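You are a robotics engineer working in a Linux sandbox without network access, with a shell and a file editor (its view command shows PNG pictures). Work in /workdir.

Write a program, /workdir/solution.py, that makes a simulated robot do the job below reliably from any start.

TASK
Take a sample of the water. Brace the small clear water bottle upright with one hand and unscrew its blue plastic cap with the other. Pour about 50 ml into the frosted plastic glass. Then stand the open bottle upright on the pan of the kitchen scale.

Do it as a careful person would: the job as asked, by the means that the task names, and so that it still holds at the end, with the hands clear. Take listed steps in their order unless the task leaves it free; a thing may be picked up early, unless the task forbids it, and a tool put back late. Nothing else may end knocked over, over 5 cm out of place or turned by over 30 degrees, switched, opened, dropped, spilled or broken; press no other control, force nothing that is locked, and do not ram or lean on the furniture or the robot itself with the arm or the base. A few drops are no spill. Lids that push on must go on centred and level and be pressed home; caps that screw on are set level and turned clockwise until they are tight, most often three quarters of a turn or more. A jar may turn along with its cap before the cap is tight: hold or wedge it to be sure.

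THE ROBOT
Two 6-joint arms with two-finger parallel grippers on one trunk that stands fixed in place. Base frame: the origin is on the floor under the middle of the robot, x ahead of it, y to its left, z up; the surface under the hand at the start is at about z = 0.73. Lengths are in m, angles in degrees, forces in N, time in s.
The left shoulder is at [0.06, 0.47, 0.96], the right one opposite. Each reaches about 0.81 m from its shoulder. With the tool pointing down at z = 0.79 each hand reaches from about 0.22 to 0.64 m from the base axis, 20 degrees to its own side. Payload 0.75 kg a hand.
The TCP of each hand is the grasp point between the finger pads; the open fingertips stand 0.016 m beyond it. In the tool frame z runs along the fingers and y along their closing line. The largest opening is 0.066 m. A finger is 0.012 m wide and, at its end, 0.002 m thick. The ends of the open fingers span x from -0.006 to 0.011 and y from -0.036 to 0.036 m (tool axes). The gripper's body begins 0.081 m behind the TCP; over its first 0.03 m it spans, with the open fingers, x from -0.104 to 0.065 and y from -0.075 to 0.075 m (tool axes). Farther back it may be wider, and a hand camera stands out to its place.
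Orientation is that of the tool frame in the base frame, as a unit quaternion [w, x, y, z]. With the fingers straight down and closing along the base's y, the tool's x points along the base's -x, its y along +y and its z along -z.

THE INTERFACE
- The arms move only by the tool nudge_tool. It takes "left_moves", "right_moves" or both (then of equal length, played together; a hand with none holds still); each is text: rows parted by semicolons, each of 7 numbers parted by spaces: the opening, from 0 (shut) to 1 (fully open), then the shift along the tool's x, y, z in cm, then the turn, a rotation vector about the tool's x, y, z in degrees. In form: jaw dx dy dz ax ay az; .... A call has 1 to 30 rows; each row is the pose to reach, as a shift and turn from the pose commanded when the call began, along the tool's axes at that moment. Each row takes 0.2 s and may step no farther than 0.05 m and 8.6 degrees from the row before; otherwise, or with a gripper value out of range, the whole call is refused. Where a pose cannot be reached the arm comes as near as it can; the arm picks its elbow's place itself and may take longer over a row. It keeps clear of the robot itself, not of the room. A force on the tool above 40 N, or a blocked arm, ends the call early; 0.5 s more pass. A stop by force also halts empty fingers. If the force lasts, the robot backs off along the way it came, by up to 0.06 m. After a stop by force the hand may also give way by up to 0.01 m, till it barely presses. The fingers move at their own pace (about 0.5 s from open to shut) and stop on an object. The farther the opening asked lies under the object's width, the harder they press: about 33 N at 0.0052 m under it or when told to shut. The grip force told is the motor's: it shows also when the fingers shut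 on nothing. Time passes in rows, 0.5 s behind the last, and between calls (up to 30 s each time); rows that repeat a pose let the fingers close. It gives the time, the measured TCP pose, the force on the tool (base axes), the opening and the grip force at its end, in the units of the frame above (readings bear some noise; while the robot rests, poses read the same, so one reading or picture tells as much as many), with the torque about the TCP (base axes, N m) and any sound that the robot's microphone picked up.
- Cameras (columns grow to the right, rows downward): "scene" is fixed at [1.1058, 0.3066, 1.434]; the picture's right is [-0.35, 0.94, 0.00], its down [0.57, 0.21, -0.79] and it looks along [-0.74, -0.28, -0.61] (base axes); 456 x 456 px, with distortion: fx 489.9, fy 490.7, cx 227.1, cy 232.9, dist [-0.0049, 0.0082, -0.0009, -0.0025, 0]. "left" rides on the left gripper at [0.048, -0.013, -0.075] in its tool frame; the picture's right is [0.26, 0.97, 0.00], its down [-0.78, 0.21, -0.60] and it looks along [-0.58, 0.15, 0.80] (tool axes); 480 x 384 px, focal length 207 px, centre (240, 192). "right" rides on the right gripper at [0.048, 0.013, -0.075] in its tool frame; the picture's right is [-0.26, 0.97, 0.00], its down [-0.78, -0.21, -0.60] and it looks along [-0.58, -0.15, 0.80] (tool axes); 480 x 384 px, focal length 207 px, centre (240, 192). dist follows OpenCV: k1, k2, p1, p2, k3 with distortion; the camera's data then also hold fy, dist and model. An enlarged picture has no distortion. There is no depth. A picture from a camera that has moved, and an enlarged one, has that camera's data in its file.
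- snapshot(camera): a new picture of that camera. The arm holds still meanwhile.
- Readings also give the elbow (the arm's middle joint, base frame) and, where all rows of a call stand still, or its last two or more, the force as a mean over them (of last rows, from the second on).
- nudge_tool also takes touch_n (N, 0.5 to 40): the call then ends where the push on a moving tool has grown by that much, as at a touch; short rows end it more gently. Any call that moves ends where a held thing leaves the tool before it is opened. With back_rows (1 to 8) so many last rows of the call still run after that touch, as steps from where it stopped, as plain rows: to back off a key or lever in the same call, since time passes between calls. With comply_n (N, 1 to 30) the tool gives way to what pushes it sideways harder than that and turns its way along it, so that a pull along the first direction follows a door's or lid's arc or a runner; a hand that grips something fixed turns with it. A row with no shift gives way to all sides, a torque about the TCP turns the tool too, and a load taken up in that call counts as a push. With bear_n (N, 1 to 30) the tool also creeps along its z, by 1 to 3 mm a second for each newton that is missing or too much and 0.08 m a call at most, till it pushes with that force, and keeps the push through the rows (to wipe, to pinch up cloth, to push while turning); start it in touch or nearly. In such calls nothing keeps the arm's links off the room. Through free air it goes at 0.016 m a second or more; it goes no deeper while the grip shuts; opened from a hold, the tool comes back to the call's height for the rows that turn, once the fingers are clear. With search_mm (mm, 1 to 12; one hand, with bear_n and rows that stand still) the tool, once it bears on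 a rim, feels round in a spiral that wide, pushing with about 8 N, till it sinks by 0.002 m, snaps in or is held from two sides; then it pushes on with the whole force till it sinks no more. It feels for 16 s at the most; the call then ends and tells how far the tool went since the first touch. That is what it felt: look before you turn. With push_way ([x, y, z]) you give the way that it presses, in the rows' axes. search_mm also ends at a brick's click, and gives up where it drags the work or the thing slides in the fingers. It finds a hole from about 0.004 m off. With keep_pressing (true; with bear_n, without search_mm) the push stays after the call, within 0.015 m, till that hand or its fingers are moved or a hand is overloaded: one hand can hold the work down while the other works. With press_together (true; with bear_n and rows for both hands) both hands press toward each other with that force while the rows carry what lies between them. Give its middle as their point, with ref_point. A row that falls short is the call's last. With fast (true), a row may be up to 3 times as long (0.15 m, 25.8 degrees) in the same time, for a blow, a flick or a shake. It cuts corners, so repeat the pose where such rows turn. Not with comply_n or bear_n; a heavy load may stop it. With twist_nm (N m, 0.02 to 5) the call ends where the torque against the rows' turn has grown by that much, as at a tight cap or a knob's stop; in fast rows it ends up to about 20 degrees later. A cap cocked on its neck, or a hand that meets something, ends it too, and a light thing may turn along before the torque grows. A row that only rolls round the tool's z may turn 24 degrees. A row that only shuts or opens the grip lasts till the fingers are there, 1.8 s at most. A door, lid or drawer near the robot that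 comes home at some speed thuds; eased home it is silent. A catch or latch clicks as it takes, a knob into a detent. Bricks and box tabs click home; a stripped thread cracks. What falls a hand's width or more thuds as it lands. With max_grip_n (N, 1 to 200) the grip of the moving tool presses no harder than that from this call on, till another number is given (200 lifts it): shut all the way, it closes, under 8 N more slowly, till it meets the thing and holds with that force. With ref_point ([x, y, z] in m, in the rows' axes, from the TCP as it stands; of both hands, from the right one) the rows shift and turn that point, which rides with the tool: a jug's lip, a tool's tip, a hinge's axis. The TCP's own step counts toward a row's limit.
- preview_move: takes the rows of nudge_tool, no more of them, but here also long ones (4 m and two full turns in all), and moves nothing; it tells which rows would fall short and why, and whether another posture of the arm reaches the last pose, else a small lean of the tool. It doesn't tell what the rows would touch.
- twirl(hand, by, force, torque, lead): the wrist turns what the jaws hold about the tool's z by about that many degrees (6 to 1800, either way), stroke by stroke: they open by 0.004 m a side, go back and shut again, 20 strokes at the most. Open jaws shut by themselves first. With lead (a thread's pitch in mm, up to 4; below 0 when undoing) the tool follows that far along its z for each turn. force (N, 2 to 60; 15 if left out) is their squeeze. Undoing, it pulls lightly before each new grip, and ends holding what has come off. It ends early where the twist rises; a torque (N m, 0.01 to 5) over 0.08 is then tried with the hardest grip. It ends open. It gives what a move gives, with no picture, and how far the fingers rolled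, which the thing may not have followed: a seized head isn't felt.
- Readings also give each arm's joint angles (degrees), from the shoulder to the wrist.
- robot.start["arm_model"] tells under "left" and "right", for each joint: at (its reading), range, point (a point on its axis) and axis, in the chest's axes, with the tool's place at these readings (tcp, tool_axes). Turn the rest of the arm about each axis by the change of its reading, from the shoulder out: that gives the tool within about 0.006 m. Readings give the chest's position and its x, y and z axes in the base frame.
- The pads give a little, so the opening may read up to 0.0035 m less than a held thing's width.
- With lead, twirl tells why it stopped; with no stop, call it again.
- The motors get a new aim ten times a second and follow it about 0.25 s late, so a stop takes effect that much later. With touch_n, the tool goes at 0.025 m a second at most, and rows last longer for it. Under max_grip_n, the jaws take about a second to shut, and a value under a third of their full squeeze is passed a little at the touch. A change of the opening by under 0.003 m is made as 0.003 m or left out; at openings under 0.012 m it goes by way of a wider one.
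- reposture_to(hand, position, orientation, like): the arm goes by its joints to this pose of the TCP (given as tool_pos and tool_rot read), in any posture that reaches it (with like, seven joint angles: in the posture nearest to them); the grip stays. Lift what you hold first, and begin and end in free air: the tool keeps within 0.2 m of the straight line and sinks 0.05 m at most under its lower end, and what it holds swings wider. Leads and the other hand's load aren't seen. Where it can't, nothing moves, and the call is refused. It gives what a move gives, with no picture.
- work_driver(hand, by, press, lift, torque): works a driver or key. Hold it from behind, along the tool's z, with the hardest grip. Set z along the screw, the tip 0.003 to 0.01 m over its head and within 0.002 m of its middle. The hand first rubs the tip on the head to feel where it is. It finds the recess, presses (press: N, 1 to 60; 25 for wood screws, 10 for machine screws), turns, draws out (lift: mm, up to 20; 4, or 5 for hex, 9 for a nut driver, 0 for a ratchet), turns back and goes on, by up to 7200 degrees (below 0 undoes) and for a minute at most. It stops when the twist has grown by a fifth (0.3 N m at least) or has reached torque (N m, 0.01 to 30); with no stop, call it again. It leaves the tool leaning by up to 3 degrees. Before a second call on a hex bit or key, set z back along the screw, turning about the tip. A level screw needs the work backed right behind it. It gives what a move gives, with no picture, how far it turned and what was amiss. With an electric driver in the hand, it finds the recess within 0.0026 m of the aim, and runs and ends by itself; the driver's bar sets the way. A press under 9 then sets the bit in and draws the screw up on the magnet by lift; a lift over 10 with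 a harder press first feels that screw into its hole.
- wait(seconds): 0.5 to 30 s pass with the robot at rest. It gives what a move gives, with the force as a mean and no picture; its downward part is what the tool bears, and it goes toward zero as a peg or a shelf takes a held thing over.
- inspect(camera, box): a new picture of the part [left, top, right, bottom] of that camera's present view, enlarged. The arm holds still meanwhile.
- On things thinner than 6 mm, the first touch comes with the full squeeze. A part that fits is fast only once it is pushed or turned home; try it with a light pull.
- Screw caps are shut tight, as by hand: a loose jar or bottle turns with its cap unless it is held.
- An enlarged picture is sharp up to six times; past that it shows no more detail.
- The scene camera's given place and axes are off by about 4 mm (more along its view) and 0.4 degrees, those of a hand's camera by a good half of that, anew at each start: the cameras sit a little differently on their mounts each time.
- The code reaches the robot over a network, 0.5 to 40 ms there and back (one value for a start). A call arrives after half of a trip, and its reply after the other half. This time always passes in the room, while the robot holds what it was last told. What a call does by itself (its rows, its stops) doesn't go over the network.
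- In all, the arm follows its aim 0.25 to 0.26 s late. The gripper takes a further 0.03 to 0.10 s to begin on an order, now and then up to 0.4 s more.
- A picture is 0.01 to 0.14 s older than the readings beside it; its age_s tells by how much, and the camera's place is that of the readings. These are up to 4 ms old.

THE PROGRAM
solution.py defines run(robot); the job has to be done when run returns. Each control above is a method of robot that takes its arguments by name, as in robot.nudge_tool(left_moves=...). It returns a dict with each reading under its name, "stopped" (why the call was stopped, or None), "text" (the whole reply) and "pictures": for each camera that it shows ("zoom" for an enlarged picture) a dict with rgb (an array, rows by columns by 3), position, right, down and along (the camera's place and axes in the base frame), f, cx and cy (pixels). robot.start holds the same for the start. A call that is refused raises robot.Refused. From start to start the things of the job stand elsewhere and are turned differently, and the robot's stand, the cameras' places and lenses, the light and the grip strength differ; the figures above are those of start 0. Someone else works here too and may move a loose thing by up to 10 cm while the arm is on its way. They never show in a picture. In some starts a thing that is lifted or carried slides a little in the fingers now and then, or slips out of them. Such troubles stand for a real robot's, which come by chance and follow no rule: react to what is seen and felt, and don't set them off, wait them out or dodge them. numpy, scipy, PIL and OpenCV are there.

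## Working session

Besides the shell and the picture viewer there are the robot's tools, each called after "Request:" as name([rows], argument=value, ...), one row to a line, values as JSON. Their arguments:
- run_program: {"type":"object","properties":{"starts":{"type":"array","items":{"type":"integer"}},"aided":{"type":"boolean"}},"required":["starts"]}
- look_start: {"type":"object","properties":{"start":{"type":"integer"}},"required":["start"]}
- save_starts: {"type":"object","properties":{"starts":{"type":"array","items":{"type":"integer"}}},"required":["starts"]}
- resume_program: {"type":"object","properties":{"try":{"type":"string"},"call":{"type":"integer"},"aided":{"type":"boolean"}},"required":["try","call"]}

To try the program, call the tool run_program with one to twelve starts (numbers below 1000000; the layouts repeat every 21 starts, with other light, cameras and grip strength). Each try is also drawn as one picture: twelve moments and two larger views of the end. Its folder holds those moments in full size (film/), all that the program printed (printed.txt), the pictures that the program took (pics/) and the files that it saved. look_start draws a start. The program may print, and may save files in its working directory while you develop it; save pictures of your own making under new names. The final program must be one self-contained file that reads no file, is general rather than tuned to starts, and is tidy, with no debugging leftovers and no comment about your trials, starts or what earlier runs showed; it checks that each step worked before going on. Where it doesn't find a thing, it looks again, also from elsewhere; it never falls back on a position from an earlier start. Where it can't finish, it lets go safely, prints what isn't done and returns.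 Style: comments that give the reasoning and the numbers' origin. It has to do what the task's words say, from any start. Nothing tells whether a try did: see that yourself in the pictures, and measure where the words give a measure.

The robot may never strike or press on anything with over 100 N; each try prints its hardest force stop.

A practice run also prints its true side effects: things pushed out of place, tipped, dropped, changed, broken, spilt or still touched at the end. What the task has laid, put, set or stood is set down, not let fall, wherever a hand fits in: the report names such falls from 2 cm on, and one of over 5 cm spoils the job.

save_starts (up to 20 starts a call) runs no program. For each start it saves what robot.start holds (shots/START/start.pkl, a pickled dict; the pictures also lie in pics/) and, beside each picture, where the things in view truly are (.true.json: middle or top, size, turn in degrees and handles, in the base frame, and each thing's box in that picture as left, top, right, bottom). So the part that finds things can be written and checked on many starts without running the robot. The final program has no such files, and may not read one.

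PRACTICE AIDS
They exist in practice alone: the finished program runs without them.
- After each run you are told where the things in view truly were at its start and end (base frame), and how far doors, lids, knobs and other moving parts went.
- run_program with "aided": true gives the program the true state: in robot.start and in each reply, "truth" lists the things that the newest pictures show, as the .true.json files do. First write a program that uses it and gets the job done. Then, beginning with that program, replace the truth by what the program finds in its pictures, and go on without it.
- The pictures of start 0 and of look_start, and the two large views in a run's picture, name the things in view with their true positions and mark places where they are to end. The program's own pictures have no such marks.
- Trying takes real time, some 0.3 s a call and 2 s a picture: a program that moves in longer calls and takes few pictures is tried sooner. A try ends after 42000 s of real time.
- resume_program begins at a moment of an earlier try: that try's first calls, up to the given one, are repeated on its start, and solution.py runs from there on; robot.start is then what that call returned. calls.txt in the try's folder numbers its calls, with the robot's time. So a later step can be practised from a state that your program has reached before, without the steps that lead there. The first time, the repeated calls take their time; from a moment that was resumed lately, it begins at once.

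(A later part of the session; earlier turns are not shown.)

```bash
cd /workdir; cat src/b_see.py src/c_arm.py
```

```text
# ---------------------------------------------------------------------------------- seeing

DARK = np.log(50)  # in log green: the robot is darker than this, the table is lighter even in shade


class View:
    """A picture as a pinhole camera sees it, with that camera's place and axes."""

    def __init__(self, picture, camera=None):
        self.camera, self.joints, self.age = camera, None, picture.get("age_s", 0.0)
        self.rgb, self.f = np.asarray(picture["rgb"]), picture["f"]
        self.centre = np.array([picture["cx"], picture["cy"]])
        if picture.get("dist") is not None:
            cx, cy = self.centre
            lens = np.array([[self.f, 0, cx], [0, picture["fy"], cy], [0, 0, 1]])
            ideal = np.array([[self.f, 0, cx], [0, self.f, cy], [0, 0, 1]])
            self.rgb = cv2.undistort(self.rgb, lens, np.array(picture["dist"]), None, ideal)
        self.size = np.array(self.rgb.shape[1::-1])
        # As the robot reports them; Calibration.correct puts the true ones beside them.
        self.read_position = self.position = np.array(picture["position"], float)
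        self.read_axes = self.axes = np.column_stack([picture[k] for k in ("right", "down", "along")])

    def depth(self, points):
        return (points - self.position) @ self.axes[:, 2]

    def project(self, points):
        local = (points - self.position) @ self.axes
        return self.centre + self.f * local[..., :2] / np.maximum(local[..., 2:], 1e-4)

    def ray(self, pixel):
        """The line of sight through a pixel, scaled to a depth of 1."""
        return self.axes @ np.append((pixel - self.centre) / self.f, 1.0)

    def shows(self, points):
        pixels = self.project(points)
        return np.all((pixels > 1) & (pixels < self.size - 1), axis=-1)

    def logs(self, blur=0.7):
        """Log colour, in which shade and exposure only add a constant."""
        return np.log(cv2.GaussianBlur(self.rgb.astype(np.float32), (0, 0), blur) + 6)


def sample(image, pixels):
    """The image at a 2-D array of pixel positions; a pixel's middle lies at a half."""
    return cv2.remap(image, np.float32(pixels - 0.5), None, cv2.INTER_LINEAR,
                     borderMode=cv2.BORDER_REPLICATE)


def peaks(score, count, apart):
    """Indices of the highest separate maxima of a map."""
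    highest = cv2.dilate(score, np.ones((apart, apart), np.uint8))
    found = np.argwhere((score >= highest) & (score > 0))
    return found[np.argsort(-score[tuple(found.T)])[:count]]


def cylinder_outline(sight, radius, height):
    """The outline of an upright cylinder that is seen along sight, as offsets from its middle.

    The underside is left out, because the bottle hides it.
    """
    spread = np.degrees(np.arccos(min(1.0, radius / max(np.hypot(*sight[:2]), 1e-6))))  # of the visible wall
    back = 360 - spread if -sight[2] > height / 2 else -spread  # round the far rim if the top shows
    near, top = np.linspace(-spread, spread, 40), np.linspace(spread, back, 80)
    angles = np.radians(azimuth_of(-sight) + np.append(near, top))
    return np.column_stack([radius * np.cos(angles), radius * np.sin(angles),
                            np.repeat([-height / 2, height / 2], [len(near), len(top)])])


def fit_outline(view, image, outline, point, response, floor):
    """Shift a known closed outline in space till it lies on the picture's edges.

    response turns colour profiles across the outline into edge strengths. The outline's apparent
    size gives its distance. Returns its place and the share of it that was found.
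    """
    closed = np.vstack([outline, outline[:1]])
    run = np.append(0, np.cumsum(np.linalg.norm(np.diff(view.project(point + closed), axis=0), axis=1)))
    outline = np.column_stack([np.interp(np.linspace(0, run[-1], 48, endpoint=False), run, c) for c in closed.T])
    for reach in (0.35, 0.2, 0.12):  # in half widths of the outline, as the fit closes in
        pixels = view.project(point + outline)
        radius = np.ptp(pixels, axis=0).max() / 2
        if not 3 < radius < view.size.max():
            return point, 0.0
        normals = unit(np.roll(pixels, 1, axis=0) - np.roll(pixels, -1, axis=0)) @ [[0, 1], [-1, 0]]
        normals *= np.sign(np.sum(normals * (pixels - pixels.mean(axis=0))))  # outward
        step = max(0.35, radius / 80)
        count = int(max(reach * radius, 2.0) / step)
        width = int(round(max(0.07 * radius, 1.4) / step))  # of a blurred edge, in steps
        offsets = np.arange(-count - width, count + width + 1) * step
        profiles = sample(image, pixels[:, None] + normals[:, None] * offsets[:, None])
        strength = response(profiles[:, :-2 * width], profiles[:, width:-width], profiles[:, 2 * width:])
        strength = cv2.GaussianBlur(strength, (0, 1), width / 2)
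        found = (strength.max(axis=1) > floor) & view.shows(point + outline)
        if found.sum() < 12:
            return point, 0.0
        edges = np.sum(pixels * normals, axis=1) + offsets[width + strength.argmax(axis=1)]
        slack = max(0.5, 0.025 * radius)

        def misses(place):
            return (np.sum(view.project(place + outline) * normals, axis=1) - edges)[found]

        point = least_squares(misses, point, x_scale=1e-3, loss="cauchy", f_scale=slack, max_nfev=15).x
    return point, np.sum(np.abs(misses(point)) < 1.5 * slack) / len(outline)


def cap_colour(view):
    """How much each pixel is of the cap's sky blue, from 0 to 0.7.

    In log colour the cap has 0.55 to 1.1 more blue than red, and green lies about two thirds of
    the way up to blue. The label is paler; other blue things have far less green. Where bright
    light clips the blue, the green stands in for it.
    """
    red, green, blue = np.moveaxis(view.logs(), 2, 0)
    depth = np.maximum(blue - red, (green - red) / 0.64 * (blue > np.log(230)))
    return np.clip(depth - 2.5 * np.abs(green - red - 0.64 * depth), 0, 0.7) * (blue > np.log(70))


def guess_cap(view, middle, half):
    """Rough places of cap-sized patches of the cap's colour, the bluest first."""
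    colour = cap_colour(view)
    for floor in (0.5, 0.35, 0.24):
        mask = cv2.morphologyEx(np.uint8(colour > floor), cv2.MORPH_OPEN, np.ones((3, 3), np.uint8))
        _, _, stats, centres = cv2.connectedComponentsWithStats(mask)
        for index in 1 + np.argsort(-stats[1:, cv2.CC_STAT_AREA])[:12]:
            area, ray = stats[index, cv2.CC_STAT_AREA], view.ray(centres[index] + 0.5)
            # The cap shows about 7 cm2, which tells a patch's distance roughly. From high above,
            # or from below, where the bottle hides half of it, its level tells that better.
            sight = ray * view.f * np.sqrt(7e-4 / area)
            drop = LEVEL["cap"] - view.position[2]
            if area > 20 and abs(sight[2] - drop) < 0.03 + 0.5 * abs(drop):
                yield view.position + (sight if -0.3 < drop < 0.08 else sight * drop / sight[2])


def fit_cap(view, guess):
    def edge(inner, _, outer):
        """A change of colour, weighted by how much it leads out of the cap's blue."""
        change = np.minimum(np.linalg.norm(inner[..., :3] - outer[..., :3], axis=-1), 1.2)
        return change * np.minimum(inner[..., 3] / 0.25, 1) * (1 - np.minimum(outer[..., 3] / 0.35, 0.75))

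    image = np.dstack([view.logs(), np.float32(cap_colour(view))])
    return fit_outline(view, image, cylinder_outline(guess - view.position, CAP_RADIUS, CAP_HEIGHT), guess, edge, 0.04)


def fit_label(view, guess):
    def edge(inner, _, outer):
        return np.minimum(np.linalg.norm(inner - outer, axis=-1), 0.8)

    outline = cylinder_outline(guess - view.position, LABEL_RADIUS, LABEL_HEIGHT)
    return fit_outline(view, view.logs(), outline, guess, edge, 0.08)


def match_mouth(view, guess, axis):
    """The middle of the open bottle's mouth, within 25 mm of a guess, and a score up to 1.

    Clear plastic has no colour of its own, so only the direction of edges counts: along the mouth
    and the flange below it. Squaring the gradient as a complex number drops its sign, and edges
    that run any other way cancel out.
    """
    logs = view.logs(1.2)
    grain = np.sum((cv2.Sobel(logs, -1, 1, 0) + 1j * cv2.Sobel(logs, -1, 0, 1)) ** 2, axis=2)
    grain /= np.abs(grain) + 0.03  # faint edges count fully, the camera's noise does not
    rings = np.stack([ring(MOUTH_RADIUS, 0.0, 64), ring(FLANGE_RADIUS, FLANGE_HEIGHT - BOTTLE_HEIGHT, 64)])
    rings = Rotation.align_vectors([axis], [UP])[0].apply(rings.reshape(-1, 3)).reshape(rings.shape)
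    pixel, depth = view.project(guess), view.depth(guess)
    reach = int(0.025 * view.f / depth)
    grain, best = np.pad(grain, 3 * reach), (guess, 0.0)
    for size in (0.95, 1.0, 1.05):
        outline = pixel + size * (view.project(guess + rings) - pixel)
        normals = unit(np.roll(outline, 1, axis=1) - np.roll(outline, -1, axis=1)) @ [1j, -1]
        score = sum((grain[y:y + 2 * reach + 1, x:x + 2 * reach + 1] / normal ** 2).real for (x, y), normal in
                    zip(np.int32(outline.reshape(-1, 2)) + 2 * reach, normals.ravel())) / normals.size
        # The bottle's ribs score up to 0.3 and the mouth 0.35 to 0.7, so each cm from the guess costs 0.08.
        score -= 8 * depth / view.f * np.hypot(*np.ogrid[-reach:reach + 1, -reach:reach + 1])
        if score.max() > best[1]:
            shift = np.array(np.unravel_index(np.argmax(score), score.shape))[::-1] - reach
            best = (view.position + depth * view.ray(pixel + shift), score.max())
    return best


def guess_glass(view, middle, half):
    """Rough places of thin bright rings of the rim's size, the clearest first.

    The rim is the one part of the frosted glass that shows in any light, and best in blue, where
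    the yellow wood behind it is darkest.
    """
    cell = 0.0015
    grid = level_grid(middle, half + 0.04, LEVEL["glass"], cell)
    pixels_per_m = view.f / max(view.depth(grid[len(grid) // 2, grid.shape[1] // 2]), 0.15)
    width = 2 * int(max(1.0, 0.003 * pixels_per_m)) + 1  # about 6 mm, three times the rim's
    ridges = cv2.morphologyEx(view.logs(max(0.6, 0.0004 * pixels_per_m))[..., 2],
                              cv2.MORPH_TOPHAT, np.ones((width, width), np.uint8))
    plan = sample(np.minimum(ridges, 0.12), view.project(grid)) * view.shows(grid)
    x, y = np.mgrid[-28:29, -28:29] * cell
    score = np.zeros(plan.shape, np.float32)
    for radius in GLASS_RIM_RADIUS * np.array([0.92, 1.0, 1.08]):  # a hand's height may be off
        off = np.hypot(x, y) - radius
        on, beside = np.exp(-(off / 0.0016) ** 2), np.exp(-((np.abs(off) - 0.006) / 0.002) ** 2)
        score = np.maximum(score, cv2.filter2D(plan, -1, on / on.sum() - beside / beside.sum()))
    return [grid[tuple(index)] for index in peaks(score, 6, 15)]


def fit_glass(view, guess):
    def ridge(inner, on, outer):
        """Brighter than both sides, or on a glare at least brighter than the darker one."""
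        return np.minimum(on - 0.7 * np.maximum(inner, outer) - 0.3 * np.minimum(inner, outer), 0.3)

    logs = view.logs()
    rim, share = fit_outline(view, logs[..., 2], ring(GLASS_RIM_RADIUS, count=96), guess, ridge, 0.02)
    # The frosted wall is light from any side, unlike dark things whose glints happen to form a ring.
    inside = sample(logs[..., 1], view.project(rim + ring(0.7 * GLASS_RIM_RADIUS))[None])
    return rim, share * (np.median(inside) > DARK)


def table_colours(view, grid):
    """For points of a level plane: log colour, warmth (wood 1, grey 0) and whether they show."""
    logs = sample(view.logs(), view.project(grid))
    warmth = logs[..., 0] - logs[..., 2]
    seen = view.shows(grid) & (logs[..., 1] > DARK)
    wood = seen & (warmth > 0.3)
    return logs, warmth / (np.median(warmth[wood]) if wood.any() else 0.7), seen


def match_scale(view, middle, half=0.04):
    """The pan's middle and a score: a grey oblong amid wood, with display and button at one end.

    The steel mirrors the room and looks anything from slate to white, so only its lack of colour
    counts. The display has 0.06 more log green than the steel, unless glare washes it out; the
    button is black in any light.
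    """
    cell = 0.004
    grid = level_grid(middle, half + 0.14, LEVEL["scale"], cell)
    logs, warmth, seen = table_colours(view, grid)
    grey = np.float32(np.clip(3.5 * (0.45 - warmth), -1, 1) * seen)
    green = np.float32(np.clip(logs @ [-0.5, 1, -0.5], -0.06, 0.12) * (grey > 0.5))
    dark = cv2.morphologyEx(logs[..., 1], cv2.MORPH_BLACKHAT, np.ones((7, 7), np.uint8))
    dark = np.float32(np.minimum(dark, 0.5) * view.shows(grid))
    x, y = np.mgrid[-40:41, -40:41] * cell

    def contrast(image, on, off):
        return cv2.filter2D(image, -1, on / on.sum() - off / off.sum())

    best = (middle, 0.0)
    for yaw in range(0, 360, 6):
        way = heading(yaw)  # from the display toward the pan
        along, across = x * way[0] + y * way[1], x * way[1] - y * way[0]
        outside = np.maximum(np.abs(along) - SCALE_LENGTH / 2, np.abs(across) - SCALE_WIDTH / 2)
        # Display (60 x 24 mm) and button (18 mm, 55 mm to its side) lie 87 mm from the middle.
        display = (np.abs(along + 0.087) < 0.012) & (np.abs(across) < 0.03)
        button = np.hypot(along + 0.087, across - 0.055) < 0.009
        steel = (outside < -0.005) & (along > -0.065) & (along < -0.03)
        outline = contrast(grey, (outside < 0) & (outside > -0.025), (outside > 0.004) & (outside < 0.025))
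        marks = contrast(green, display, steel) / 0.07 + contrast(dark, button, steel) / 0.7
        score = outline / 2 * np.clip(0.3 + marks, 0, 1)
        index = np.unravel_index(np.argmax(score), score.shape)
        if score[index] > best[1]:
            best = (grid[index] + PAN_SHIFT * way, score[index])
    return best


def guess_scale(view, middle, half):
    pan, score = match_scale(view, middle, half)
    return [pan] if score > 0.2 else []


GUESS = {"cap": guess_cap, "glass": guess_glass, "scale": guess_scale}
FIT = {"cap": fit_cap, "glass": fit_glass, "scale": match_scale}


def find(view, thing, middle, half):
    """Where a close view shows the thing, within half of middle on the table; or None."""
    best, best_score = None, 0.5  # at least half of the outline has to show
    for guess in GUESS[thing](view, middle, half):
        point, score = FIT[thing](view, guess)
        # A look-alike of another size comes out at the wrong height. Allowed are 25 mm for a hand
        # that is not yet calibrated and 6% for the apparent size.
        slack = 0.06 * np.abs(point - view.position)
        if score > best_score and np.all(np.abs(point - np.append(middle[:2], LEVEL[thing]))
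                                         < slack + [half, half, 0.025]):
            best, best_score = point, score
    return best


# ---------------------------------------------------------------------------------- the arms

JOINTS = [0, 1, 3, 4, 5, 6]  # the third of the seven joints told is a dummy
WRIST_PITCH = 4

# Friction holds a joint till its command is this far ahead (half the width of its dead band).
# These are the low ends of what the readings show, since too much would overshoot.
DEAD_BAND = np.radians([0.1, 0.9, 0.35, 0.15, 0.2, 0.15])
SAG = np.radians([0.0, -1.2, 0.0, 0.0, 0.0, 0.0])  # the middle of that band under the arm's weight
SAG_RANGE = np.radians([[-1.5, -4.6, -2.5, -1.5, -1.5, -1.5], [1.5, 0.0, 1.0, 1.5, 1.5, 1.5]])  # from empty to loaded
STILL = np.radians(0.12)  # a joint that is to move less than this keeps its side of the band


class Interrupted(Unfinished):
    """A step was cut short and may be begun again."""


class Overloaded(Interrupted):
    """A move was stopped by the force reading."""


class Unreachable(Interrupted):
    """A move cannot be made from here."""


class Arm:
    """One arm, commanded in true poses: the readings' errors and the joints' lag are made up for."""

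    def __init__(self, bench, side):
        self.bench, self.side = bench, side
        start = bench.robot.start
        model, chest = start["arm_model"][side], np.array(start["chest position"])
        self.zero, self.limits = np.radians(model["at"])[JOINTS], np.radians(model["range"])[JOINTS]
        self.pivots, self.spins = np.array(model["point"])[JOINTS] + chest, unit(np.array(model["axis"])[JOINTS])
        self.tcp = np.array(model["tcp"]) + chest
        self.tool = Rotation.from_matrix(np.transpose(model["tool_axes"])).as_matrix()
        self.shoulder = self.pivots[1]
        self.error = np.zeros(len(ARM_SPREAD))  # kept up to date by Calibration
        self.read(start)
        self.aim, self.sag, self.way = self.joints, SAG.copy(), np.zeros(6)
        self.commanded, self.opening = None, 1.0
        view, (place, axes) = View(start["pictures"][side]), self.chain(self.joints)[:2]
        self.eye, self.eye_axes = (view.position - place) @ axes, axes.T @ view.axes

    def read(self, reply):
        """Take in the readings. The joints are told to 0.1 degree only; the pose refines them."""
        w, x, y, z = reply[self.side + "_tool_rot"]
        self.joints = self.inverse(np.array(reply[self.side + "_tool_pos"]),
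                                   Rotation.from_quat([x, y, z, w]).as_matrix(),
                                   np.radians(reply[self.side + "_joint angles"])[JOINTS])[0]
        self.gap, self.force = reply[self.side + "_finger_gap"], reply[self.side + "_contact_force"]

    def chain(self, joints, error=None):
        """The tool's place and axes, and each joint's axis and pivot: as read, or with an error."""
        turn, shift = np.eye(3), np.zeros(3)
        if error is not None:
            joints, turn = joints + error[:6], rotation([error[6], error[7], 0])
            shift = self.shoulder - turn @ self.shoulder + error[8:11]
        spins, pivots = np.empty((6, 3)), np.empty((6, 3))
        for i in range(6):
            spins[i], pivots[i] = turn @ self.spins[i], turn @ self.pivots[i] + shift
            turn = turn @ rotation(self.spins[i] * (joints[i] - self.zero[i]))
            shift = pivots[i] - turn @ self.pivots[i]
        return turn @ self.tcp + shift, turn @ self.tool, spins, pivots

    def inverse(self, place, axes, joints, error=None):
        """Joints for a pose by damped least squares, and what is left over (a radian as 0.2 m)."""
        for _ in range(40):
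            at, turned, spins, pivots = self.chain(joints, error)
            miss = np.append(place - at, 0.2 * cv2.Rodrigues(axes @ turned.T)[0])
            if np.linalg.norm(miss) < 3e-5:
                break
            jacobian = np.vstack([np.cross(spins, at - pivots).T, 0.2 * spins.T])
            step = jacobian.T @ np.linalg.solve(jacobian @ jacobian.T + 2e-5 * np.eye(6), miss)
            joints = np.clip(joints + step * min(1.0, 0.4 / np.abs(step).max()), *self.limits.T)
        return joints, np.linalg.norm(miss)

    def pose(self, joints=None):
        """The tool's true place and axes, now or at given joints."""
        return self.chain(self.joints if joints is None else joints, self.error)[:2]

    def bearing(self, point):
        return azimuth_of(point - self.shoulder)

    def posture(self, point, wrist_pitch, roll=0.0):
        """Rough joints for reaching toward a point, to start a search from."""
        return np.radians([self.bearing(point) * np.sign(self.spins[0, 2]), 25, 95, 0, wrist_pitch,
                           roll * np.sign(self.spins[5] @ self.tool[:, 2])])

    def from_above(self, place, pitch=90.0, roll=0.0, spare=0.0):
        """Joints that point the tool down and outward at a place, the wrist rolled left; or None."""
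        path = self.solve([(place, tool_axes(self.bearing(place), pitch))], self.posture(place, 60), spare)
        if path is None:
            return None
        _, axes, spins, _ = self.chain(path[0])
        return np.append(path[0][:5], np.radians(roll) * -np.sign(spins[5] @ axes[:, 2]))

    def solve(self, poses, seed=None, spare=0.0):
        """Joints for a row of true poses, or None unless all can be followed in one posture.

        The robot drops rows where the wrist or the elbow is nearly straight, so both keep 12
        degrees from that; spare adds to the margins when a plan has to allow for corrections.
        """
        joints, path = self.aim if seed is None else seed, []
        bent = np.sign(joints[WRIST_PITCH])
        for place, axes in poses:
            joints, miss = self.inverse(place, axes, joints, self.error)
            room = np.degrees(np.minimum(joints - self.limits[:, 0], self.limits[:, 1] - joints))
            if (miss > 5e-4 or room.min() < 3 + spare / 2 or room[2] < 12 + spare
                    or np.degrees(joints[WRIST_PITCH]) * bent < 12 + spare):
                return None
            path.append(joints)
        return path

    def play(self, path, free=True):
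        """Go through these joint angles, and take a move through free air up again if force stops it.

        At a long stretch the joints' friction alone can read as the 40 N that stop a move.
        """
        for _ in range(2 if free else 0):
            try:
                return self.steer(path, free)
            except Overloaded:
                path = path[np.argmin(np.abs(path - self.joints).max(axis=1)):]
        return self.steer(path, free)

    def steer(self, path, free):
        """Go through these joint angles, one to a row, with the command ahead by each joint's lag.

        Only a move in free air tells of that lag; what one in touch misses by is left alone.
        """
        if self.commanded is None:
            self.swing(self.joints)
        began, steady, steps, pose = self.joints, self.joints if free else self.aim, [], self.commanded
        for joints in path:
            moving = np.abs(joints - steady) > STILL
            self.way = np.where(moving, np.sign(joints - steady), self.way)
            steady = np.where(moving, joints, steady)
            # Crossing the dead band lengthens a row, which may step 0.05 m and 8.6 degrees at most.
            steps += between(pose, self.chain(joints + self.sag + self.way * DEAD_BAND)[:2], 0.048, 8.3)
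            pose = steps[-1]
        self.aim = path[-1]
        for first in range(0, len(steps), 30):
            self.send(steps[first:first + 30])
        # What a joint has missed by shows its sag, if it has moved or is yet to start moving.
        miss = self.aim - self.joints
        telling = (miss * self.way > 0) | ((self.joints - began) * self.way > STILL)
        self.sag = np.clip(self.sag + 0.8 * miss * telling * free, *SAG_RANGE)

    def send(self, poses, **options):
        origin, frame = self.commanded
        rows = [[self.opening, *(100 * (place - origin) @ frame), *np.degrees(rotation_vector(frame.T @ axes))]
                for place, axes in poses]
        text = "; ".join(" ".join(f"{value:.3f}" for value in row) for row in rows)
        reply = self.bench.call("nudge_tool", **{self.side + "_moves": text}, **options)
        self.commanded = poses[-1]
        # Under load and at full reach the tool trails by up to 7 cm; more means that rows were dropped.
        astray = np.linalg.norm(self.chain(self.joints)[0] - poses[-1][0]) > 0.1
        self.check(reply["stopped"] or ("it fell short" if astray else None))

    def check(self, stopped):
        if stopped:
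            self.commanded, self.aim = None, self.joints
            raise (Overloaded if "force" in stopped else Interrupted)(f"the {self.side} arm stopped: {stopped}")

    def swing(self, joints):
        """Go by the joints, through a straight wrist if need be; this also resets the command."""
        place, axes = self.chain(joints + self.sag)[:2]
        x, y, z, w = Rotation.from_matrix(axes).as_quat().tolist()
        reply = self.bench.call("reposture_to", hand=self.side, position=place.tolist(), orientation=[w, x, y, z],
                                like=np.insert(np.degrees(joints), 2, 0.0).tolist())
        self.check(reply["stopped"])
        self.commanded, self.aim, self.way = (place, axes), joints, np.zeros(6)

    def follow(self, poses, hold=1, free=True):
        path = self.solve(poses)
        if path is None:
            raise Unreachable(f"the {self.side} arm cannot reach {np.round(poses[-1][0], 2)}")
        self.play(path + path[-1:] * hold, free)

    def move(self, place, axes=None, step=0.025, turn=6.0, free=True):
        """Go straight to a true pose, by at most step and turn in each row of 0.2 s."""
        start = self.pose(self.aim)
        self.follow(between(start, (place, start[1] if axes is None else axes), step, turn), free=free)

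    def shift(self, offset, step=0.025, free=True):
        self.move(self.pose(self.aim)[0] + offset, step=step, free=free)

    def glide(self, joints):
        """Go by the joints without changing posture, which takes the tool round the shoulder."""
        count = int(np.degrees(np.abs(joints - self.aim) * [2.2, 2.2, 1.6, 1, 1, 1]).max() / 7) + 1
        self.play(list(np.linspace(self.aim, joints, count + 1)[1:]) + [joints])

    def off_aim(self):
        return self.pose()[0] - self.pose(self.aim)[0]

    def settle(self, within=0.0012):
        """Repeat the aim till the joints have come to it."""
        for _ in range(6):
            if np.linalg.norm(self.off_aim()) < within and np.abs(self.joints - self.aim).max() < 0.012:
                return
            self.play([self.aim] * 2)

    def sink(self):
        """Press on while friction holds the tool well above its aim; going down, that reads as 12 N at most."""
        for _ in range(4):
            if self.off_aim()[2] > 0.012 and self.force[2] < 12:
                self.play([self.aim] * 2)

    def fingers(self, opening, rows, **options):
        """Move the fingers with the arm's command left as it is."""
        if self.commanded is None:
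            self.swing(self.joints)
        self.opening = opening
        self.send([self.commanded] * rows, **options)

    def grip(self, force):
        self.fingers(0.0, 8, max_grip_n=force)  # that takes 1 s under a force limit, and may begin 0.5 s late

    def release(self):
        self.fingers(1.0, 5)


def between(start, end, step, turn):
    """Poses along the straight way from one pose to another, the last one included."""
    shift, spin = end[0] - start[0], rotation_vector(end[1] @ start[1].T)
    count = int(max(np.linalg.norm(shift) / step, np.degrees(np.linalg.norm(spin)) / turn)) + 1
    return [(start[0] + shift * k / count, rotation(spin * k / count) @ start[1]) for k in range(1, count + 1)]
```

```bash
cd /workdir; cat src/d_cal.py src/e_bench.py; cat dev/wrap.py dev/vg.py dev/vm.py dev/g.sh dev/build.sh dev/ed.py; ls runs | tail -30; df -h . | tail -1
```

```text
# ---------------------------------------------------------------------------------- calibration

# A hand lies up to 3 cm and 7 degrees from where it is read. That comes down to a few constants,
# whose usual sizes are: six joint zeros, the tilt (2) and shift (3) of the arm's foot, and the
# shift (3) and turn (3) of its camera on the mount. The scene camera has only a shift and a turn.
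ARM_SPREAD = np.array([*np.radians([1.3, 0.5, 0.8, 3.0, 1.8, 1.5, 0.3, 0.3]), 0.005, 0.005, 0.0015,
                       *[0.0023] * 3, *np.radians([0.25] * 3)])
SCENE_SPREAD = np.array([*[0.005] * 3, *np.radians([0.4] * 3)])
FINGERTIP = np.array([0.007, 0.0337, 0.016])  # the corner of an open finger that the camera sees


def sighting_weights(sight, across, along):
    """The matrix that turns a sighting's miss into standard deviations."""
    lengthwise = np.outer(unit(sight), unit(sight))
    return (np.eye(3) - lengthwise) / across + lengthwise / along


class Calibration:
    """Finds the errors of arms and cameras, and the things' places, from all sightings together.

    The unknowns are one vector: both arms' errors, the scene camera's, and a place for each
    spot at which a thing has stood.
    """

    def __init__(self, arms):
        self.arms = arms
        self.spread = np.concatenate([ARM_SPREAD, ARM_SPREAD, SCENE_SPREAD])
        self.prior, self.state = np.zeros(len(self.spread)), np.zeros(len(self.spread))
        self.covariance = np.diag(self.spread ** 2)
        size = len(ARM_SPREAD)
        self.part = {"left": slice(0, size), "right": slice(size, 2 * size), "scene": slice(2 * size, len(self.spread))}
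        self.spots, self.sightings = {}, []

    def where(self, thing):
        return self.state[self.spots[thing]].copy()

    def camera(self, name, joints, read_position):
        """The turn that corrects a camera's axes, its true place, and how that depends on the errors.

        The last is a function that gives, for a point fixed to the camera, its shift by each error.
        """
        error, eye3 = self.state[self.part[name]], np.eye(3)
        if name == "scene":
            eye = read_position + error[:3]
            return rotation(error[3:]), eye, lambda point: np.vstack([eye3, np.cross(eye3, point - eye)]).T
        arm = self.arms[name]
        read_place, read_axes = arm.chain(joints)[:2]
        place, axes, spins, pivots = arm.chain(joints, error)
        eye = place + axes @ ((read_position - read_place) @ read_axes + error[11:14])
        return axes @ rotation(error[14:]) @ read_axes.T, eye, lambda point: np.vstack([
            np.cross(spins, point - pivots), np.cross(eye3[:2], point - arm.shoulder), eye3,
            axes.T, np.cross(axes.T, point - eye)]).T

    def correct(self, view):
        turn, view.position, _ = self.camera(view.camera, view.joints, view.read_position)
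        view.axes = turn @ view.read_axes
        return view

    def weigh(self, sighting):
        """A sighting's miss in standard deviations, and its derivative by the unknowns."""
        name, joints, read_position, sight, spot, noise = sighting
        turn, eye, sensitivity = self.camera(name, joints, read_position)
        seen, jacobian = eye + turn @ sight, np.zeros((3, len(self.state)))
        jacobian[:, self.part[name]] = sensitivity(seen)
        if isinstance(spot, slice):
            target, jacobian[:, spot] = self.state[spot], -np.eye(3)
        else:  # a point of the hand itself, which tells of the camera's mount alone
            place, axes = self.arms[name].pose(joints)
            target, jacobian[:, self.part[name].start:self.part[name].stop - 6] = place + axes @ spot, 0.0
        weights = sighting_weights(turn @ sight, *noise)
        return weights @ (seen - target), weights @ jacobian

    def sighting(self, view, point, spot):
        """Bearings are good to about 0.2 degree, and distances, from apparent size, to 1.5%."""
        sight = view.read_axes @ ((point - view.position) @ view.axes)
        distance = np.linalg.norm(sight)
        across = np.hypot(0.0003, (0.001 if view.camera == "scene" else 0.0035) * distance)
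        return view.camera, view.joints, view.read_position, sight, spot, (across, np.hypot(0.002, 0.015 * distance))

    def new_spot(self, thing, point):
        """From here on the thing stands elsewhere; only its level is known, to 1.5 mm."""
        self.spots[thing] = slice(len(self.state), len(self.state) + 3)
        point = np.append(point[:2], LEVEL[thing])
        self.prior, self.state = np.append(self.prior, point), np.append(self.state, point)
        self.spread = np.append(self.spread, [0.1, 0.1, 0.0015])
        self.solve()

    def add(self, view, thing, point):
        """Take in a sighting. One that misses by five standard deviations means the thing has moved."""
        moved = thing not in self.spots
        if not moved:
            miss, jacobian = self.weigh(self.sighting(view, point, self.spots[thing]))
            moved = miss @ np.linalg.solve(np.eye(3) + jacobian @ self.covariance @ jacobian.T, miss) > 25
        if moved:
            self.new_spot(thing, point)
        self.sightings.append(self.sighting(view, point, self.spots[thing]))
        self.solve()

    def add_fingertips(self, view):
        """Sight the open fingers' corners: the bottle leaves them only 2 mm on either side."""
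        place, axes = self.arms[view.camera].pose(view.joints)
        _, patches = cv2.connectedComponents(cv2.morphologyEx(
            np.uint8(view.rgb.max(axis=2) < 85), cv2.MORPH_OPEN, np.ones((2, 2), np.uint8)))
        for side in ([1, 1, 1], [1, -1, 1]):
            corner, beyond, inside = (view.project(place + axes @ ((FINGERTIP + off) * side)) for off in (
                np.zeros(3), [0.001, -0.0005, 0.001], [-0.003, 0.005, -0.012]))
            finger = patches[int(inside[1]), int(inside[0])]
            pixels = np.argwhere(patches == finger)[:, ::-1] + 0.5
            pixels = pixels[np.abs(pixels - corner).max(axis=1) < 25]
            if finger and len(pixels):
                tip = pixels[np.argmax(pixels @ (beyond - corner))]
                if np.linalg.norm(tip - corner) < 14:  # three times what the mount is usually off
                    seen = view.position + view.ray(tip) * view.depth(place + axes @ (FINGERTIP * side))
                    self.sightings.append((*self.sighting(view, seen, FINGERTIP * side)[:5], (0.0005, 0.02)))
        self.solve()

    def solve(self):
        """Gauss-Newton; after the first round, sightings that do not fit lose their weight."""
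        for round_number in range(3):
            normal, pull = np.diag(self.spread ** -2.0), (self.prior - self.state) / self.spread ** 2
            for sighting in self.sightings:
                miss, jacobian = self.weigh(sighting)
                new = round_number == 0 and sighting is self.sightings[-1]
                weight = 1.0 if new else 1 / (1 + miss @ miss / 12)
                normal += weight * jacobian.T @ jacobian
                pull -= weight * jacobian.T @ miss
            self.covariance = np.linalg.inv(normal)
            self.state = self.state + self.covariance @ pull
            for name, arm in self.arms.items():
                arm.error = self.state[self.part[name]]

    def worth(self, arm, joints, things):
        """How much sightings of these things from this posture would tell, in nats."""
        place, axes = arm.chain(joints)[:2]
        turn, eye, _ = self.camera(arm.side, joints, place + axes @ arm.eye)
        rows = [np.zeros((0, len(self.state)))]
        for thing in things:
            sight = turn.T @ (self.where(thing) - eye)
            noise = np.linalg.norm(sight) * np.array([0.0035, 0.015])
            rows.append(self.weigh((arm.side, joints, place + axes @ arm.eye, sight, self.spots[thing], noise))[1])
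        jacobian = np.vstack(rows)
        return np.linalg.slogdet(np.eye(len(jacobian)) + jacobian @ self.covariance @ jacobian.T)[1] / 2


# ---------------------------------------------------------------------------------- looking round

SAFE_HEIGHT = TABLE + 0.30  # clears the bottle by 9 cm, which allows for an uncalibrated hand
OUTLINE_RADIUS = {"cap": CAP_RADIUS, "glass": GLASS_RIM_RADIUS, "scale": SCALE_LENGTH / 2}


class Lost(Unfinished):
    """No camera shows a thing."""


class Bench:
    """The robot, and what it knows of the table."""

    def __init__(self, robot):
        self.robot, self.clock = robot, robot.start["time_s"] - time.process_time()
        self.left, self.right = Arm(self, "left"), Arm(self, "right")
        self.arms = {"left": self.left, "right": self.right}
        self.calibration = Calibration(self.arms)
        self.where = self.calibration.where
        self.first = {name: self.view(name, picture) for name, picture in robot.start["pictures"].items()}
        self.overviews = list(self.first.values())

    def call(self, control, **arguments):
        try:
            reply = getattr(self.robot, control)(**arguments)
        except self.robot.Refused as refusal:
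            raise Interrupted(f"{control} was refused: {refusal}") from None
        self.clock += 0.02  # a middling trip over the network; pictures come without the time
        if "time_s" in reply:
            self.clock = reply["time_s"] - time.process_time()
            for arm in self.arms.values():
                arm.read(reply)
        return reply

    @property
    def now(self):
        """The room's time, which runs on while the program computes."""
        return self.clock + time.process_time()

    def pause(self, seconds):
        time.sleep(seconds)
        self.clock += seconds

    def view(self, camera, picture):
        view = View(picture, camera)
        if camera in self.arms:  # the arm may have crept since its last reading
            arm = self.arms[camera]
            axes = view.read_axes @ arm.eye_axes.T
            view.joints = arm.inverse(view.read_position - axes @ arm.eye, axes, arm.joints)[0]
        return self.calibration.correct(view)

    def outlook(self, camera, joints=None):
        """A camera's geometry, now or at given joints, without taking a picture."""
        view = copy.copy(self.first[camera])
        if camera in self.arms:
            arm = self.arms[camera]
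            view.joints = arm.joints if joints is None else joints
            place, axes = arm.chain(view.joints)[:2]
            view.read_position, view.read_axes = place + axes @ arm.eye, axes @ arm.eye_axes
        return self.calibration.correct(view)

    def snapshot(self, camera):
        return self.view(camera, self.call("snapshot", camera=camera)["pictures"][camera])

    def close_up(self, camera, point, half):
        """An enlarged picture that reaches half to each side of a point; None if that is out of view."""
        view = self.outlook(camera)
        if not view.shows(point):
            return None
        pixel, reach = view.project(point), max(half * view.f / view.depth(point), 24)
        box = np.clip([pixel - reach, pixel + reach], 0, view.size).astype(int).ravel().tolist()
        return self.view(camera, self.call("inspect", camera=camera, box=box)["pictures"]["zoom"])

    def in_sight(self, arm, joints, thing):
        """Whether the hand's camera would show the thing whole, past or between the open fingers."""
        points = self.where(thing) + ring(OUTLINE_RADIUS[thing] + 0.012, count=8)
        place, axes = arm.pose(joints)
        rays = (points - place) @ axes - arm.eye
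        at_tips = arm.eye + rays * (FINGERTIP[2] - arm.eye[2]) / np.maximum(rays[:, 2:], 1e-4)
        free = (np.abs(at_tips[:, 1]) < FINGERTIP[1] - 0.003) | (at_tips[:, 0] > FINGERTIP[0] + 0.006)
        return np.all(free & self.outlook(arm.side, joints).shows(points))

    def sight(self, camera, thing, near=None, half=0.05):
        """Look for a thing round a place, by default its last one, and take the sighting in."""
        near = self.where(thing) if near is None else near
        view = self.close_up(camera, near, OUTLINE_RADIUS[thing] + half + 0.01)
        point = None if view is None else find(view, thing, near, half)
        if point is not None:
            self.calibration.add(view, thing, point)
        return point is not None

    def search(self, camera, thing, view=None):
        """Look for a thing at its last place, then as far round that as two moves of 10 cm may take it."""
        known = thing in self.calibration.spots
        if known and self.sight(camera, thing):
            return True
        middle, half = (self.where(thing)[:2], np.full(2, 0.2)) if known else (REACH_MIDDLE, REACH_HALF)
        tried = []
        for guess in GUESS[thing](view or self.snapshot(camera), middle, half):
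            if len(tried) < 4 and np.all(np.abs(guess[:2] - middle) < half) and all(
                    gap_on_table(guess, other) > 0.03 for other in tried):
                if self.sight(camera, thing, guess):
                    return True
                tried.append(guess)
        return False

    def locate(self, thing, arms, view=None):
        """Find a thing with the scene camera, or else from above with these free hands."""
        if self.search("scene", thing, view):
            return
        for arm in arms:
            inward = arm.bearing(np.append(REACH_MIDDLE, 0))
            if thing in self.calibration.spots:
                inward = arm.bearing(self.where(thing))
            for swivel, reach, pitch in ((0, 0.45, 90), (0, 0.58, 65), (-22, 0.5, 75), (22, 0.5, 75)):
                place = np.append((arm.shoulder + reach * heading(inward + swivel))[:2], SAFE_HEIGHT + 0.04)
                joints = arm.from_above(place, pitch)
                if joints is not None and self.clear_of_other_hand(arm, place):
                    arm.glide(joints)
                    if self.search(arm.side, thing):
                        self.park(arm)
                        return
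            self.park(arm)
        raise Lost(f"the {thing} is nowhere to be seen")

    def clear_of_other_hand(self, arm, place):
        """A hand with its camera reaches 0.13 m from its axis."""
        other = self.left if arm is self.right else self.right
        return gap_on_table(place, other.pose()[0]) > 0.29

    def park(self, arm):
        """Raise a hand that points down and draw it in, where it hides least from the scene camera."""
        place, axes = arm.pose(arm.aim)
        raised = np.append(place[:2], SAFE_HEIGHT)
        if place[2] < SAFE_HEIGHT - 0.03 and arm.solve([(raised, axes)]):
            arm.move(raised)
        eye, outward = self.outlook("scene").position, np.sign(arm.shoulder[1])
        lines = [unit(self.where(thing) - eye) for thing in self.calibration.spots] or [unit(UP * TABLE - eye)]

        def openness(joints):
            place, _, _, pivots = arm.chain(joints)
            parts = np.array([place, (place + pivots[4]) / 2, pivots[4], pivots[3], pivots[2]]) - eye
            return min(0.17, min(np.linalg.norm(np.cross(parts, line), axis=1).min() for line in lines))

        places = [np.append((arm.shoulder + 0.3 * heading(outward * swivel))[:2], SAFE_HEIGHT + 0.02)
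                  for swivel in (-10, 15, 40, 65)]
        arm.glide(max((arm.from_above(place) for place in places), key=openness))

    def survey(self, arm, views):
        """Calibrate a hand by looking at cap and glass from the postures that tell the most."""
        cap, glass = arm.bearing(self.where("cap")), arm.bearing(self.where("glass"))
        choices = []
        for bearing, (reach, pitch) in itertools.product(
                np.linspace(min(cap, glass) - 10, max(cap, glass) + 10, 5),
                ((0.32, 90), (0.42, 90), (0.51, 90), (0.45, 65), (0.6, 65))):
            place = np.append((arm.shoulder + reach * heading(bearing))[:2], SAFE_HEIGHT)
            joints = arm.from_above(place, pitch, spare=5)
            if joints is not None and self.clear_of_other_hand(arm, place):
                choices += [np.append(joints[:5], np.radians(roll)) for roll in range(-135, 136, 45)]
        for _ in range(views + 3):
            seen = [[thing for thing in ("cap", "glass") if self.in_sight(arm, joints, thing)] for joints in choices]
            best = np.argmax([self.calibration.worth(arm, *choice) for choice in zip(choices, seen)])
            arm.glide(choices.pop(best))
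            self.overviews.append(self.snapshot(arm.side))
            self.calibration.add_fingertips(self.overviews[-1])
            found = False
            for thing in seen[best]:
                # The fixed camera first: a thing that someone has moved must not pass for an arm's error.
                self.sight("scene", thing, half=0.11)
                found |= self.sight(arm.side, thing, half=0.07)
            views -= found
            if views == 0:
                return self.park(arm)
        raise Unfinished(f"the {arm.side} camera does not show cap and glass well enough to guide the hand")


class FreeTable:
    """Where the table is bare: some picture shows wood there. Anything else counts as a thing."""

    CELL = 0.01

    def __init__(self, bench):
        self.glass = bench.where("glass")
        self.grid = level_grid(REACH_MIDDLE, REACH_HALF + 0.1, TABLE, self.CELL)
        bare = np.zeros(self.grid.shape[:2], bool)
        for view in bench.overviews:
            _, warmth, seen = table_colours(bench.calibration.correct(view), self.grid)
            near = np.linalg.norm(self.grid - view.position, axis=-1) < (2.0 if view.camera == "scene" else 0.65)
            bare |= seen & near & (warmth > 0.5) & (warmth < 1.45)  # yellow paint is twice as warm
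        # The bottle is going to leave its spot, and glass and scale are reckoned with by their shapes.
        bare |= (gap_on_table(self.grid, bench.where("cap")) < 0.06) | (gap_on_table(self.grid, self.glass) < 0.05)
        bare = cv2.morphologyEx(np.uint8(bare), cv2.MORPH_CLOSE, np.ones((2, 2), np.uint8))
        low = bare | (gap_on_table(self.grid, bench.where("scale")) < 0.165)
        self.to_any, self.to_tall = (cv2.distanceTransform(mask, cv2.DIST_L2, 5) * self.CELL for mask in (bare, low))

    def look_up(self, distances, points):
        cells = np.round((points[..., :2] - self.grid[0, 0, :2]) / self.CELL).astype(int)
        cells = np.clip(cells, 0, np.array(distances.shape) - 1)
        return distances[cells[..., 0], cells[..., 1]]

    def room(self, points):
        """How far it is from points on the table to the nearest thing."""
        return np.minimum(self.look_up(self.to_any, points), gap_on_table(points, self.glass) - GLASS_RIM_RADIUS)

    def clearance(self, points):
        """How near points in the air come to anything; things not known are taken as 5 cm high."""
        x, z = points[:, 0], points[:, 2]
        return min(np.min(z - LEVEL["scale"]),
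                   np.maximum(x - 0.19, z - 0.855).min(),  # the robot's own platform
                   np.maximum(gap_on_table(points, self.glass) - GLASS_RIM_RADIUS, z - LEVEL["glass"]).min(),
                   np.maximum(self.look_up(self.to_tall, points) - self.CELL, z - TABLE - 0.05).min())


def box_points(x, y, z):
    return np.array(list(itertools.product(*(np.linspace(low, high, int((high - low) / 0.03) + 2)
                                             for low, high in (x, y, z)))))


# Fingers, their rail, the camera, the bracket that stands out opposite, and the wrist, in tool axes.
HAND = np.vstack([box_points((-0.012, 0.012), (-0.05, 0.05), (-0.06, 0.016)),
                  box_points((-0.026, 0.026), (-0.075, 0.075), (-0.111, -0.06)),
                  box_points((0.026, 0.065), (-0.026, 0.026), (-0.1, -0.07)),
                  box_points((-0.104, -0.04), (-0.03, 0.03), (-0.135, -0.081)),
                  box_points((-0.035, 0.035), (-0.04, 0.04), (-0.24, -0.13))])



# ======================= development only =======================
import pickle, traceback, sys
np.set_printoptions(suppress=True,precision=4,linewidth=220)
DEV={'truth':{}, 'views':[], 'job':None}
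LOG=open('log.txt','w')
def log(*a): print(*a,file=LOG,flush=True)
def mm(v): return np.round(np.asarray(v)*1000,1)
_call=Bench.call
def call(self,control,**k):
    r=_call(self,control,**k); DEV['n']=DEV.get('n',0)+1; 
    if 'time_s' in r: DEV['last']=r
    for t in r.get('truth',[]) or []: DEV['truth'][t['name']]=dict(t,time=round(self.now,1))
    t=[l for l in r['text'].split('\n') if l and not l.startswith(('time_s','left_','right_','chest','left joints allow','right joints allow'))]
    if t and control not in('snapshot','inspect'): log('   TEXT',DEV['n'],t)
    return r
Bench.call=call
def true_of(thing):
    g=DEV['truth']
    try:
        if thing=='glass': return np.array(g['frosted plastic glass']['centre'])+[0,0,.0325]
        if thing=='scale': return np.array(g['kitchen scale pan']['top'])
        return np.array(g['still water bottle']['centre'])+[0,0,.092]
    except KeyError: return np.full(3,np.nan)
_sight=Bench.sight
def sight(self,camera,thing,near=None,half=0.05):
    n=len(self.calibration.state); r=_sight(self,camera,thing,near,half); c=self.calibration
    log(f"#{DEV['n']} t={self.now:.1f} sight {camera} {thing} {r}",*( ['NEW' if len(c.state)>n else '','miss',np.round(np.linalg.norm(c.weigh(c.sightings[-1])[0]),1),'err',mm(self.where(thing)-true_of(thing))] if r else []))
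    return r
Bench.sight=sight
def traced(cls,name,arm=False):
    f=getattr(cls,name)
    def g(self,*a,**k):
        b=self if isinstance(self,Bench) else self.bench
        if not arm: log(f"#{DEV.get('n')} t={b.now:.1f} >> {name}",*[getattr(x,'side',x) for x in a if not isinstance(x,(View,FreeTable))])
        try: r=f(self,*a,**k)
        except Unfinished as e: log('   RAISE',name,e); raise
        except Exception: log(traceback.format_exc()); raise
        if arm:
            log(f"#{DEV.get('n')} t={b.now:.1f}   {self.side[0]}.{name} at {mm(self.pose()[0]).round()} off {mm(self.off_aim())} dq {np.degrees(self.joints-self.aim).round(1)} sag {np.degrees(self.sag).round(1)} gap {self.gap} F {DEV['last'][self.side+'_contact_force']} q {np.degrees(self.joints).round()}")
        else:
            t=DEV['truth'].get('still water bottle',{})
            log(f"#{DEV.get('n')} t={b.now:.1f} << {name}",r,'bottle',t.get('centre'),t.get('yaw'),t.get('tilt'),'@',t.get('time'))
        return r
    setattr(cls,name,g)
for n in('move','settle','sink','grip','release','glide','swing'): traced(Arm,n,True)
for n in('survey','locate'): traced(Bench,n)
for n in('work_spot','take_cap','move_bottle','grip_bottle','close_on_bottle','unscrew','lay_cap_down','lift','put_back','set_down','plan_pour','pour','stand_on_scale','give_up'): traced(Job,n)
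_fl=fit_label
def fit_label(view,guess):
    r=_fl(view,guess); t=DEV['truth'].get('still water bottle',{}); log('LABEL',DEV['n'],mm(r[0]-guess),'in cam',mm((r[0]-guess)@view.axes),round(r[1],2)); DEV['views'].append(('label',view,guess,r)); return r
_play=Arm.play
def play(self,path,free=True):
    b=self.joints; s=self.sag.copy()
    try: _play(self,path,free)
    finally: DEV.setdefault('plays',[]).append((self.side,b,np.array(path),s,self.way.copy(),self.joints,free,self.gap))
Arm.play=play
_look=Hold.look
def look(self):
    v=_look(self); DEV['views'].append(('hold',v,self.middle,self.first_axis,DEV['truth'].get('still water bottle'))); return v
Hold.look=look
_upd=Hold.update; _meas=Hold.measure
def measure(self,view,sunk):
    DEV['m']=r=_meas(self,view,sunk); DEV['sunk']=sunk; return r
Hold.measure=measure
def update(self):
    DEV['m']=None; DEV['sunk']=0; _upd(self); t=DEV['truth'].get('still water bottle'); m=DEV['m']
    p,R=self.bench.left.pose(); mid=p+R@(self.foot+.096*self.axis); a=R@self.axis
    log('HELD #',DEV['n'],'gap',self.bench.left.gap,'marks',len(self.marks),'band',mm(DEV['sunk']),'firm' if self.firm else 'SLIPPED','used',(self.change*[1000,1000,57.3]).round(),'change',*([None] if m is None else [mm(m[:2]),np.degrees(m[2:]).round(1)]),*(['true-believed in tool',mm((np.array(t['centre'])-mid)@R),'tilt',t['tilt'],'believed',np.degrees(np.arccos(min(1,a[2]))).round(1)] if t else []))
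Hold.update=update
_mm=match_mouth
def match_mouth(view,guess,axis):
    t0=time.process_time(); r=_mm(view,guess,axis); DEV['mouth']=(r[1],time.process_time()-t0); DEV['views'].append(('mouth',view,guess,axis,r)); return r
_sm=Hold.sight_mouth
def sm(self):
    r=_sm(self); a=self.bench.left; m=self.mouth(); (p,R),(p2,R2)=a.pose(),a.pose(a.aim)
    log('MOUTH #',DEV['n'],r,'score %.2f cpu %.2f'%DEV['mouth'],'trim',mm(self.mouth_trim),'mouth in tool',mm(m),'lag',mm(p+R@m-p2-R2@m)); return r
Hold.sight_mouth=sm
_gl=Gauge.look
def gl(self):
    r=_gl(self); j=DEV['job']; p,R=j.left.pose(); DEV['views'].append(('gauge',DEV['zoom'],self.rim,p+R@j.hold.mouth(),R@j.hold.axis,r[1])); return r
Gauge.look=gl
_cu=Bench.close_up
def close_up(self,camera,point,half):
    v=_cu(self,camera,point,half); DEV['zoom']=v; return v
Bench.close_up=close_up
_rd=Gauge.read; _ar=Gauge.at_rest; _gm=Gauge.measure
def gm(self):
    DEV['run']=r=_gm(self); return r
Gauge.measure=gm
def rd(self):
    r=_rd(self); j=DEV['job']; DEV['tilt']=np.degrees(np.arccos((j.left.pose()[1]@j.hold.axis)[2]))
    log('GAUGE #%d t=%.2f tilt %.1f V %.1f run %d fit %.1f flow %.1f'%(DEV['n'],self.bench.now,DEV['tilt'],self.volume,DEV['run'],*r)); DEV['read']=r; return r
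Gauge.read=rd
def ar(self):
    r=_ar(self); log('REST',round(r,1),np.round(np.array(self.readings)[:,1],1),'after',np.round(DEV['read'],1),'lag %.2f'%((r-DEV['read'][0])/max(DEV['read'][1],.1)),'tilt %.1f'%DEV['tilt'])
    cv2.imwrite('rest.png',DEV['zoom'].rgb[...,::-1]); return r
Gauge.at_rest=ar
_ji=Job.__init__
def ji(self,robot): _ji(self,robot); DEV['job']=self
Job.__init__=ji
_run=run
def run(robot):
    for t in robot.start.get('truth',[]) or []: DEV['truth'][t['name']]=t
    try: _run(robot)
    finally:
        pickle.dump([(t,v.__dict__,*r) for t,v,*r in DEV['views']],open('views.pkl','wb')); pickle.dump(DEV.get('plays'),open('plays.pkl','wb'))
import sys; sys.path.insert(0,'dev')
from vm import *
ims=[]; idx=eval(sys.argv[1])
for d in sys.argv[2:]:
    L=list(views(d,'gauge')); 
    import re
    G=[l for l in open(d+'/log.txt') if l.startswith('GAUGE')]
    t0=next(float(l.split()[2][2:]) for l in G if float(l.split()[6])>2 )
    k0=int(np.argmin([abs(x[-1]-t0) for x in L]))
    for i in idx:
        v,rim,m,a,t=L[min(k0+i,len(L)-1)]; im=v.rgb.copy()
        way=unit(a*[1,1,0]); lip=m+MOUTH_RADIUS*unit(np.cross(np.cross(a,-UP),a)); 
        for sp,c in((0,(255,0,0)),(.15,(0,255,0))):
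            T=np.sqrt(2*(lip[2]-np.array([rim[2]+.02,rim[2],rim[2]-.03,rim[2]-.06]))/9.81)[:,None]
            draw(im,v.project(lip+way*sp*T-UP*9.81/2*T*T),c,2)
        draw(im,v.project(rim),(0,0,255),2)
        cv2.putText(im,'%s %d %.1f f%.0f d%.0f'%(d[14:],i,t-t0,1000*(lip[2]-rim[2]),1000*(lip-rim)@way),(65,20),0,.6,(255,255,0),2); ims.append(im)
grid(ims,len(idx),'/tmp/m.png',0.62)
import sys,glob,pickle; sys.path.insert(0,'dev')
from main import *
from util import grid
def views(d,kind):
    for x in pickle.load(open(d+'/views.pkl','rb')):
        if x[0]==kind:
            v=View.__new__(View); v.__dict__=x[1]; yield (v,*x[2:])
def draw(im,px,c,r=1):
    for p in px.reshape(-1,2): cv2.circle(im,tuple(np.int32(p)),r,c,-1)
if __name__=='__main__':
    ims=[]
    for d in sys.argv[2:]:
        L=list(views(d,'mouth'))
        for i in eval(sys.argv[1]):
            v,g,a,_=L[i]; p,s=match_mouth(v,g,a); im=v.rgb.copy()
            R=Rotation.align_vectors([a],[UP])[0]
            draw(im,v.project(p+R.apply(np.vstack([ring(MOUTH_RADIUS,0,12),ring(FLANGE_RADIUS,-.015,12)]))),(255,0,0)); draw(im,v.project(g),(0,255,0),3)
            c=np.int32(v.project(g)); im=np.pad(im,((150,150),(150,150),(0,0)))[c[1]+20:c[1]+280,c[0]+20:c[0]+280].copy()
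            cv2.putText(im,'%s %d %.0fdeg %.2f'%(d[14:],i,np.degrees(np.arccos(a[2])),s),(5,20),0,.6,(255,255,0),2); ims.append(im)
    grid(ims,len(eval(sys.argv[1])),'/tmp/m.png',1.1)
#!/bin/bash
for d in "$@"; do echo == $d; grep -E "GAUGE|REST" $d/log.txt | awk '{ if($1=="GAUGE" && $7==0 && $9==0){last=$3" "$5; next} if(last!=""){printf "[dry %s] ",last; last=""} printf "%s | ", ($1=="GAUGE"? substr($3,5)" "$5" V"$7" r"$9" f"$11" q"$13 : $0)} END{print ""}'; done
#!/bin/bash
cd /workdir; cat src/[a-y]_*.py > dev/main.py; cat dev/main.py "$@" > solution.py
class F:
    def __init__(s,n): s.p='/workdir/src/'+n+'.py' if '/' not in n else n; s.s=open(s.p).read()
    def rep(s,a,b,n=1):
        assert s.s.count(a)==n,(a,s.s.count(a)); s.s=s.s.replace(a,b); open(s.p,'w').write(s.s); return s
    def cut(s,a,b,new):
        i=s.s.index(a); j=s.s.index(b,i+1) if b else len(s.s); s.s=s.s[:i]+new+s.s[j:]; open(s.p,'w').write(s.s); return s
023_start3
024_start2
025_start2
026_start2
027_start2
027_start4
027_start5
027_start6
028_start4
029_start10
029_start11
029_start13
029_start4
029_start8
029_start9
030_start14
030_start16
030_start17
030_start18
030_start2
030_start8
031_start33
031_start36
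031_start40
031_start41
031_start42
031_start43
031_start45
031_start49
031_start53
/dev/vda        252G  2.1G   80G   3% /
```

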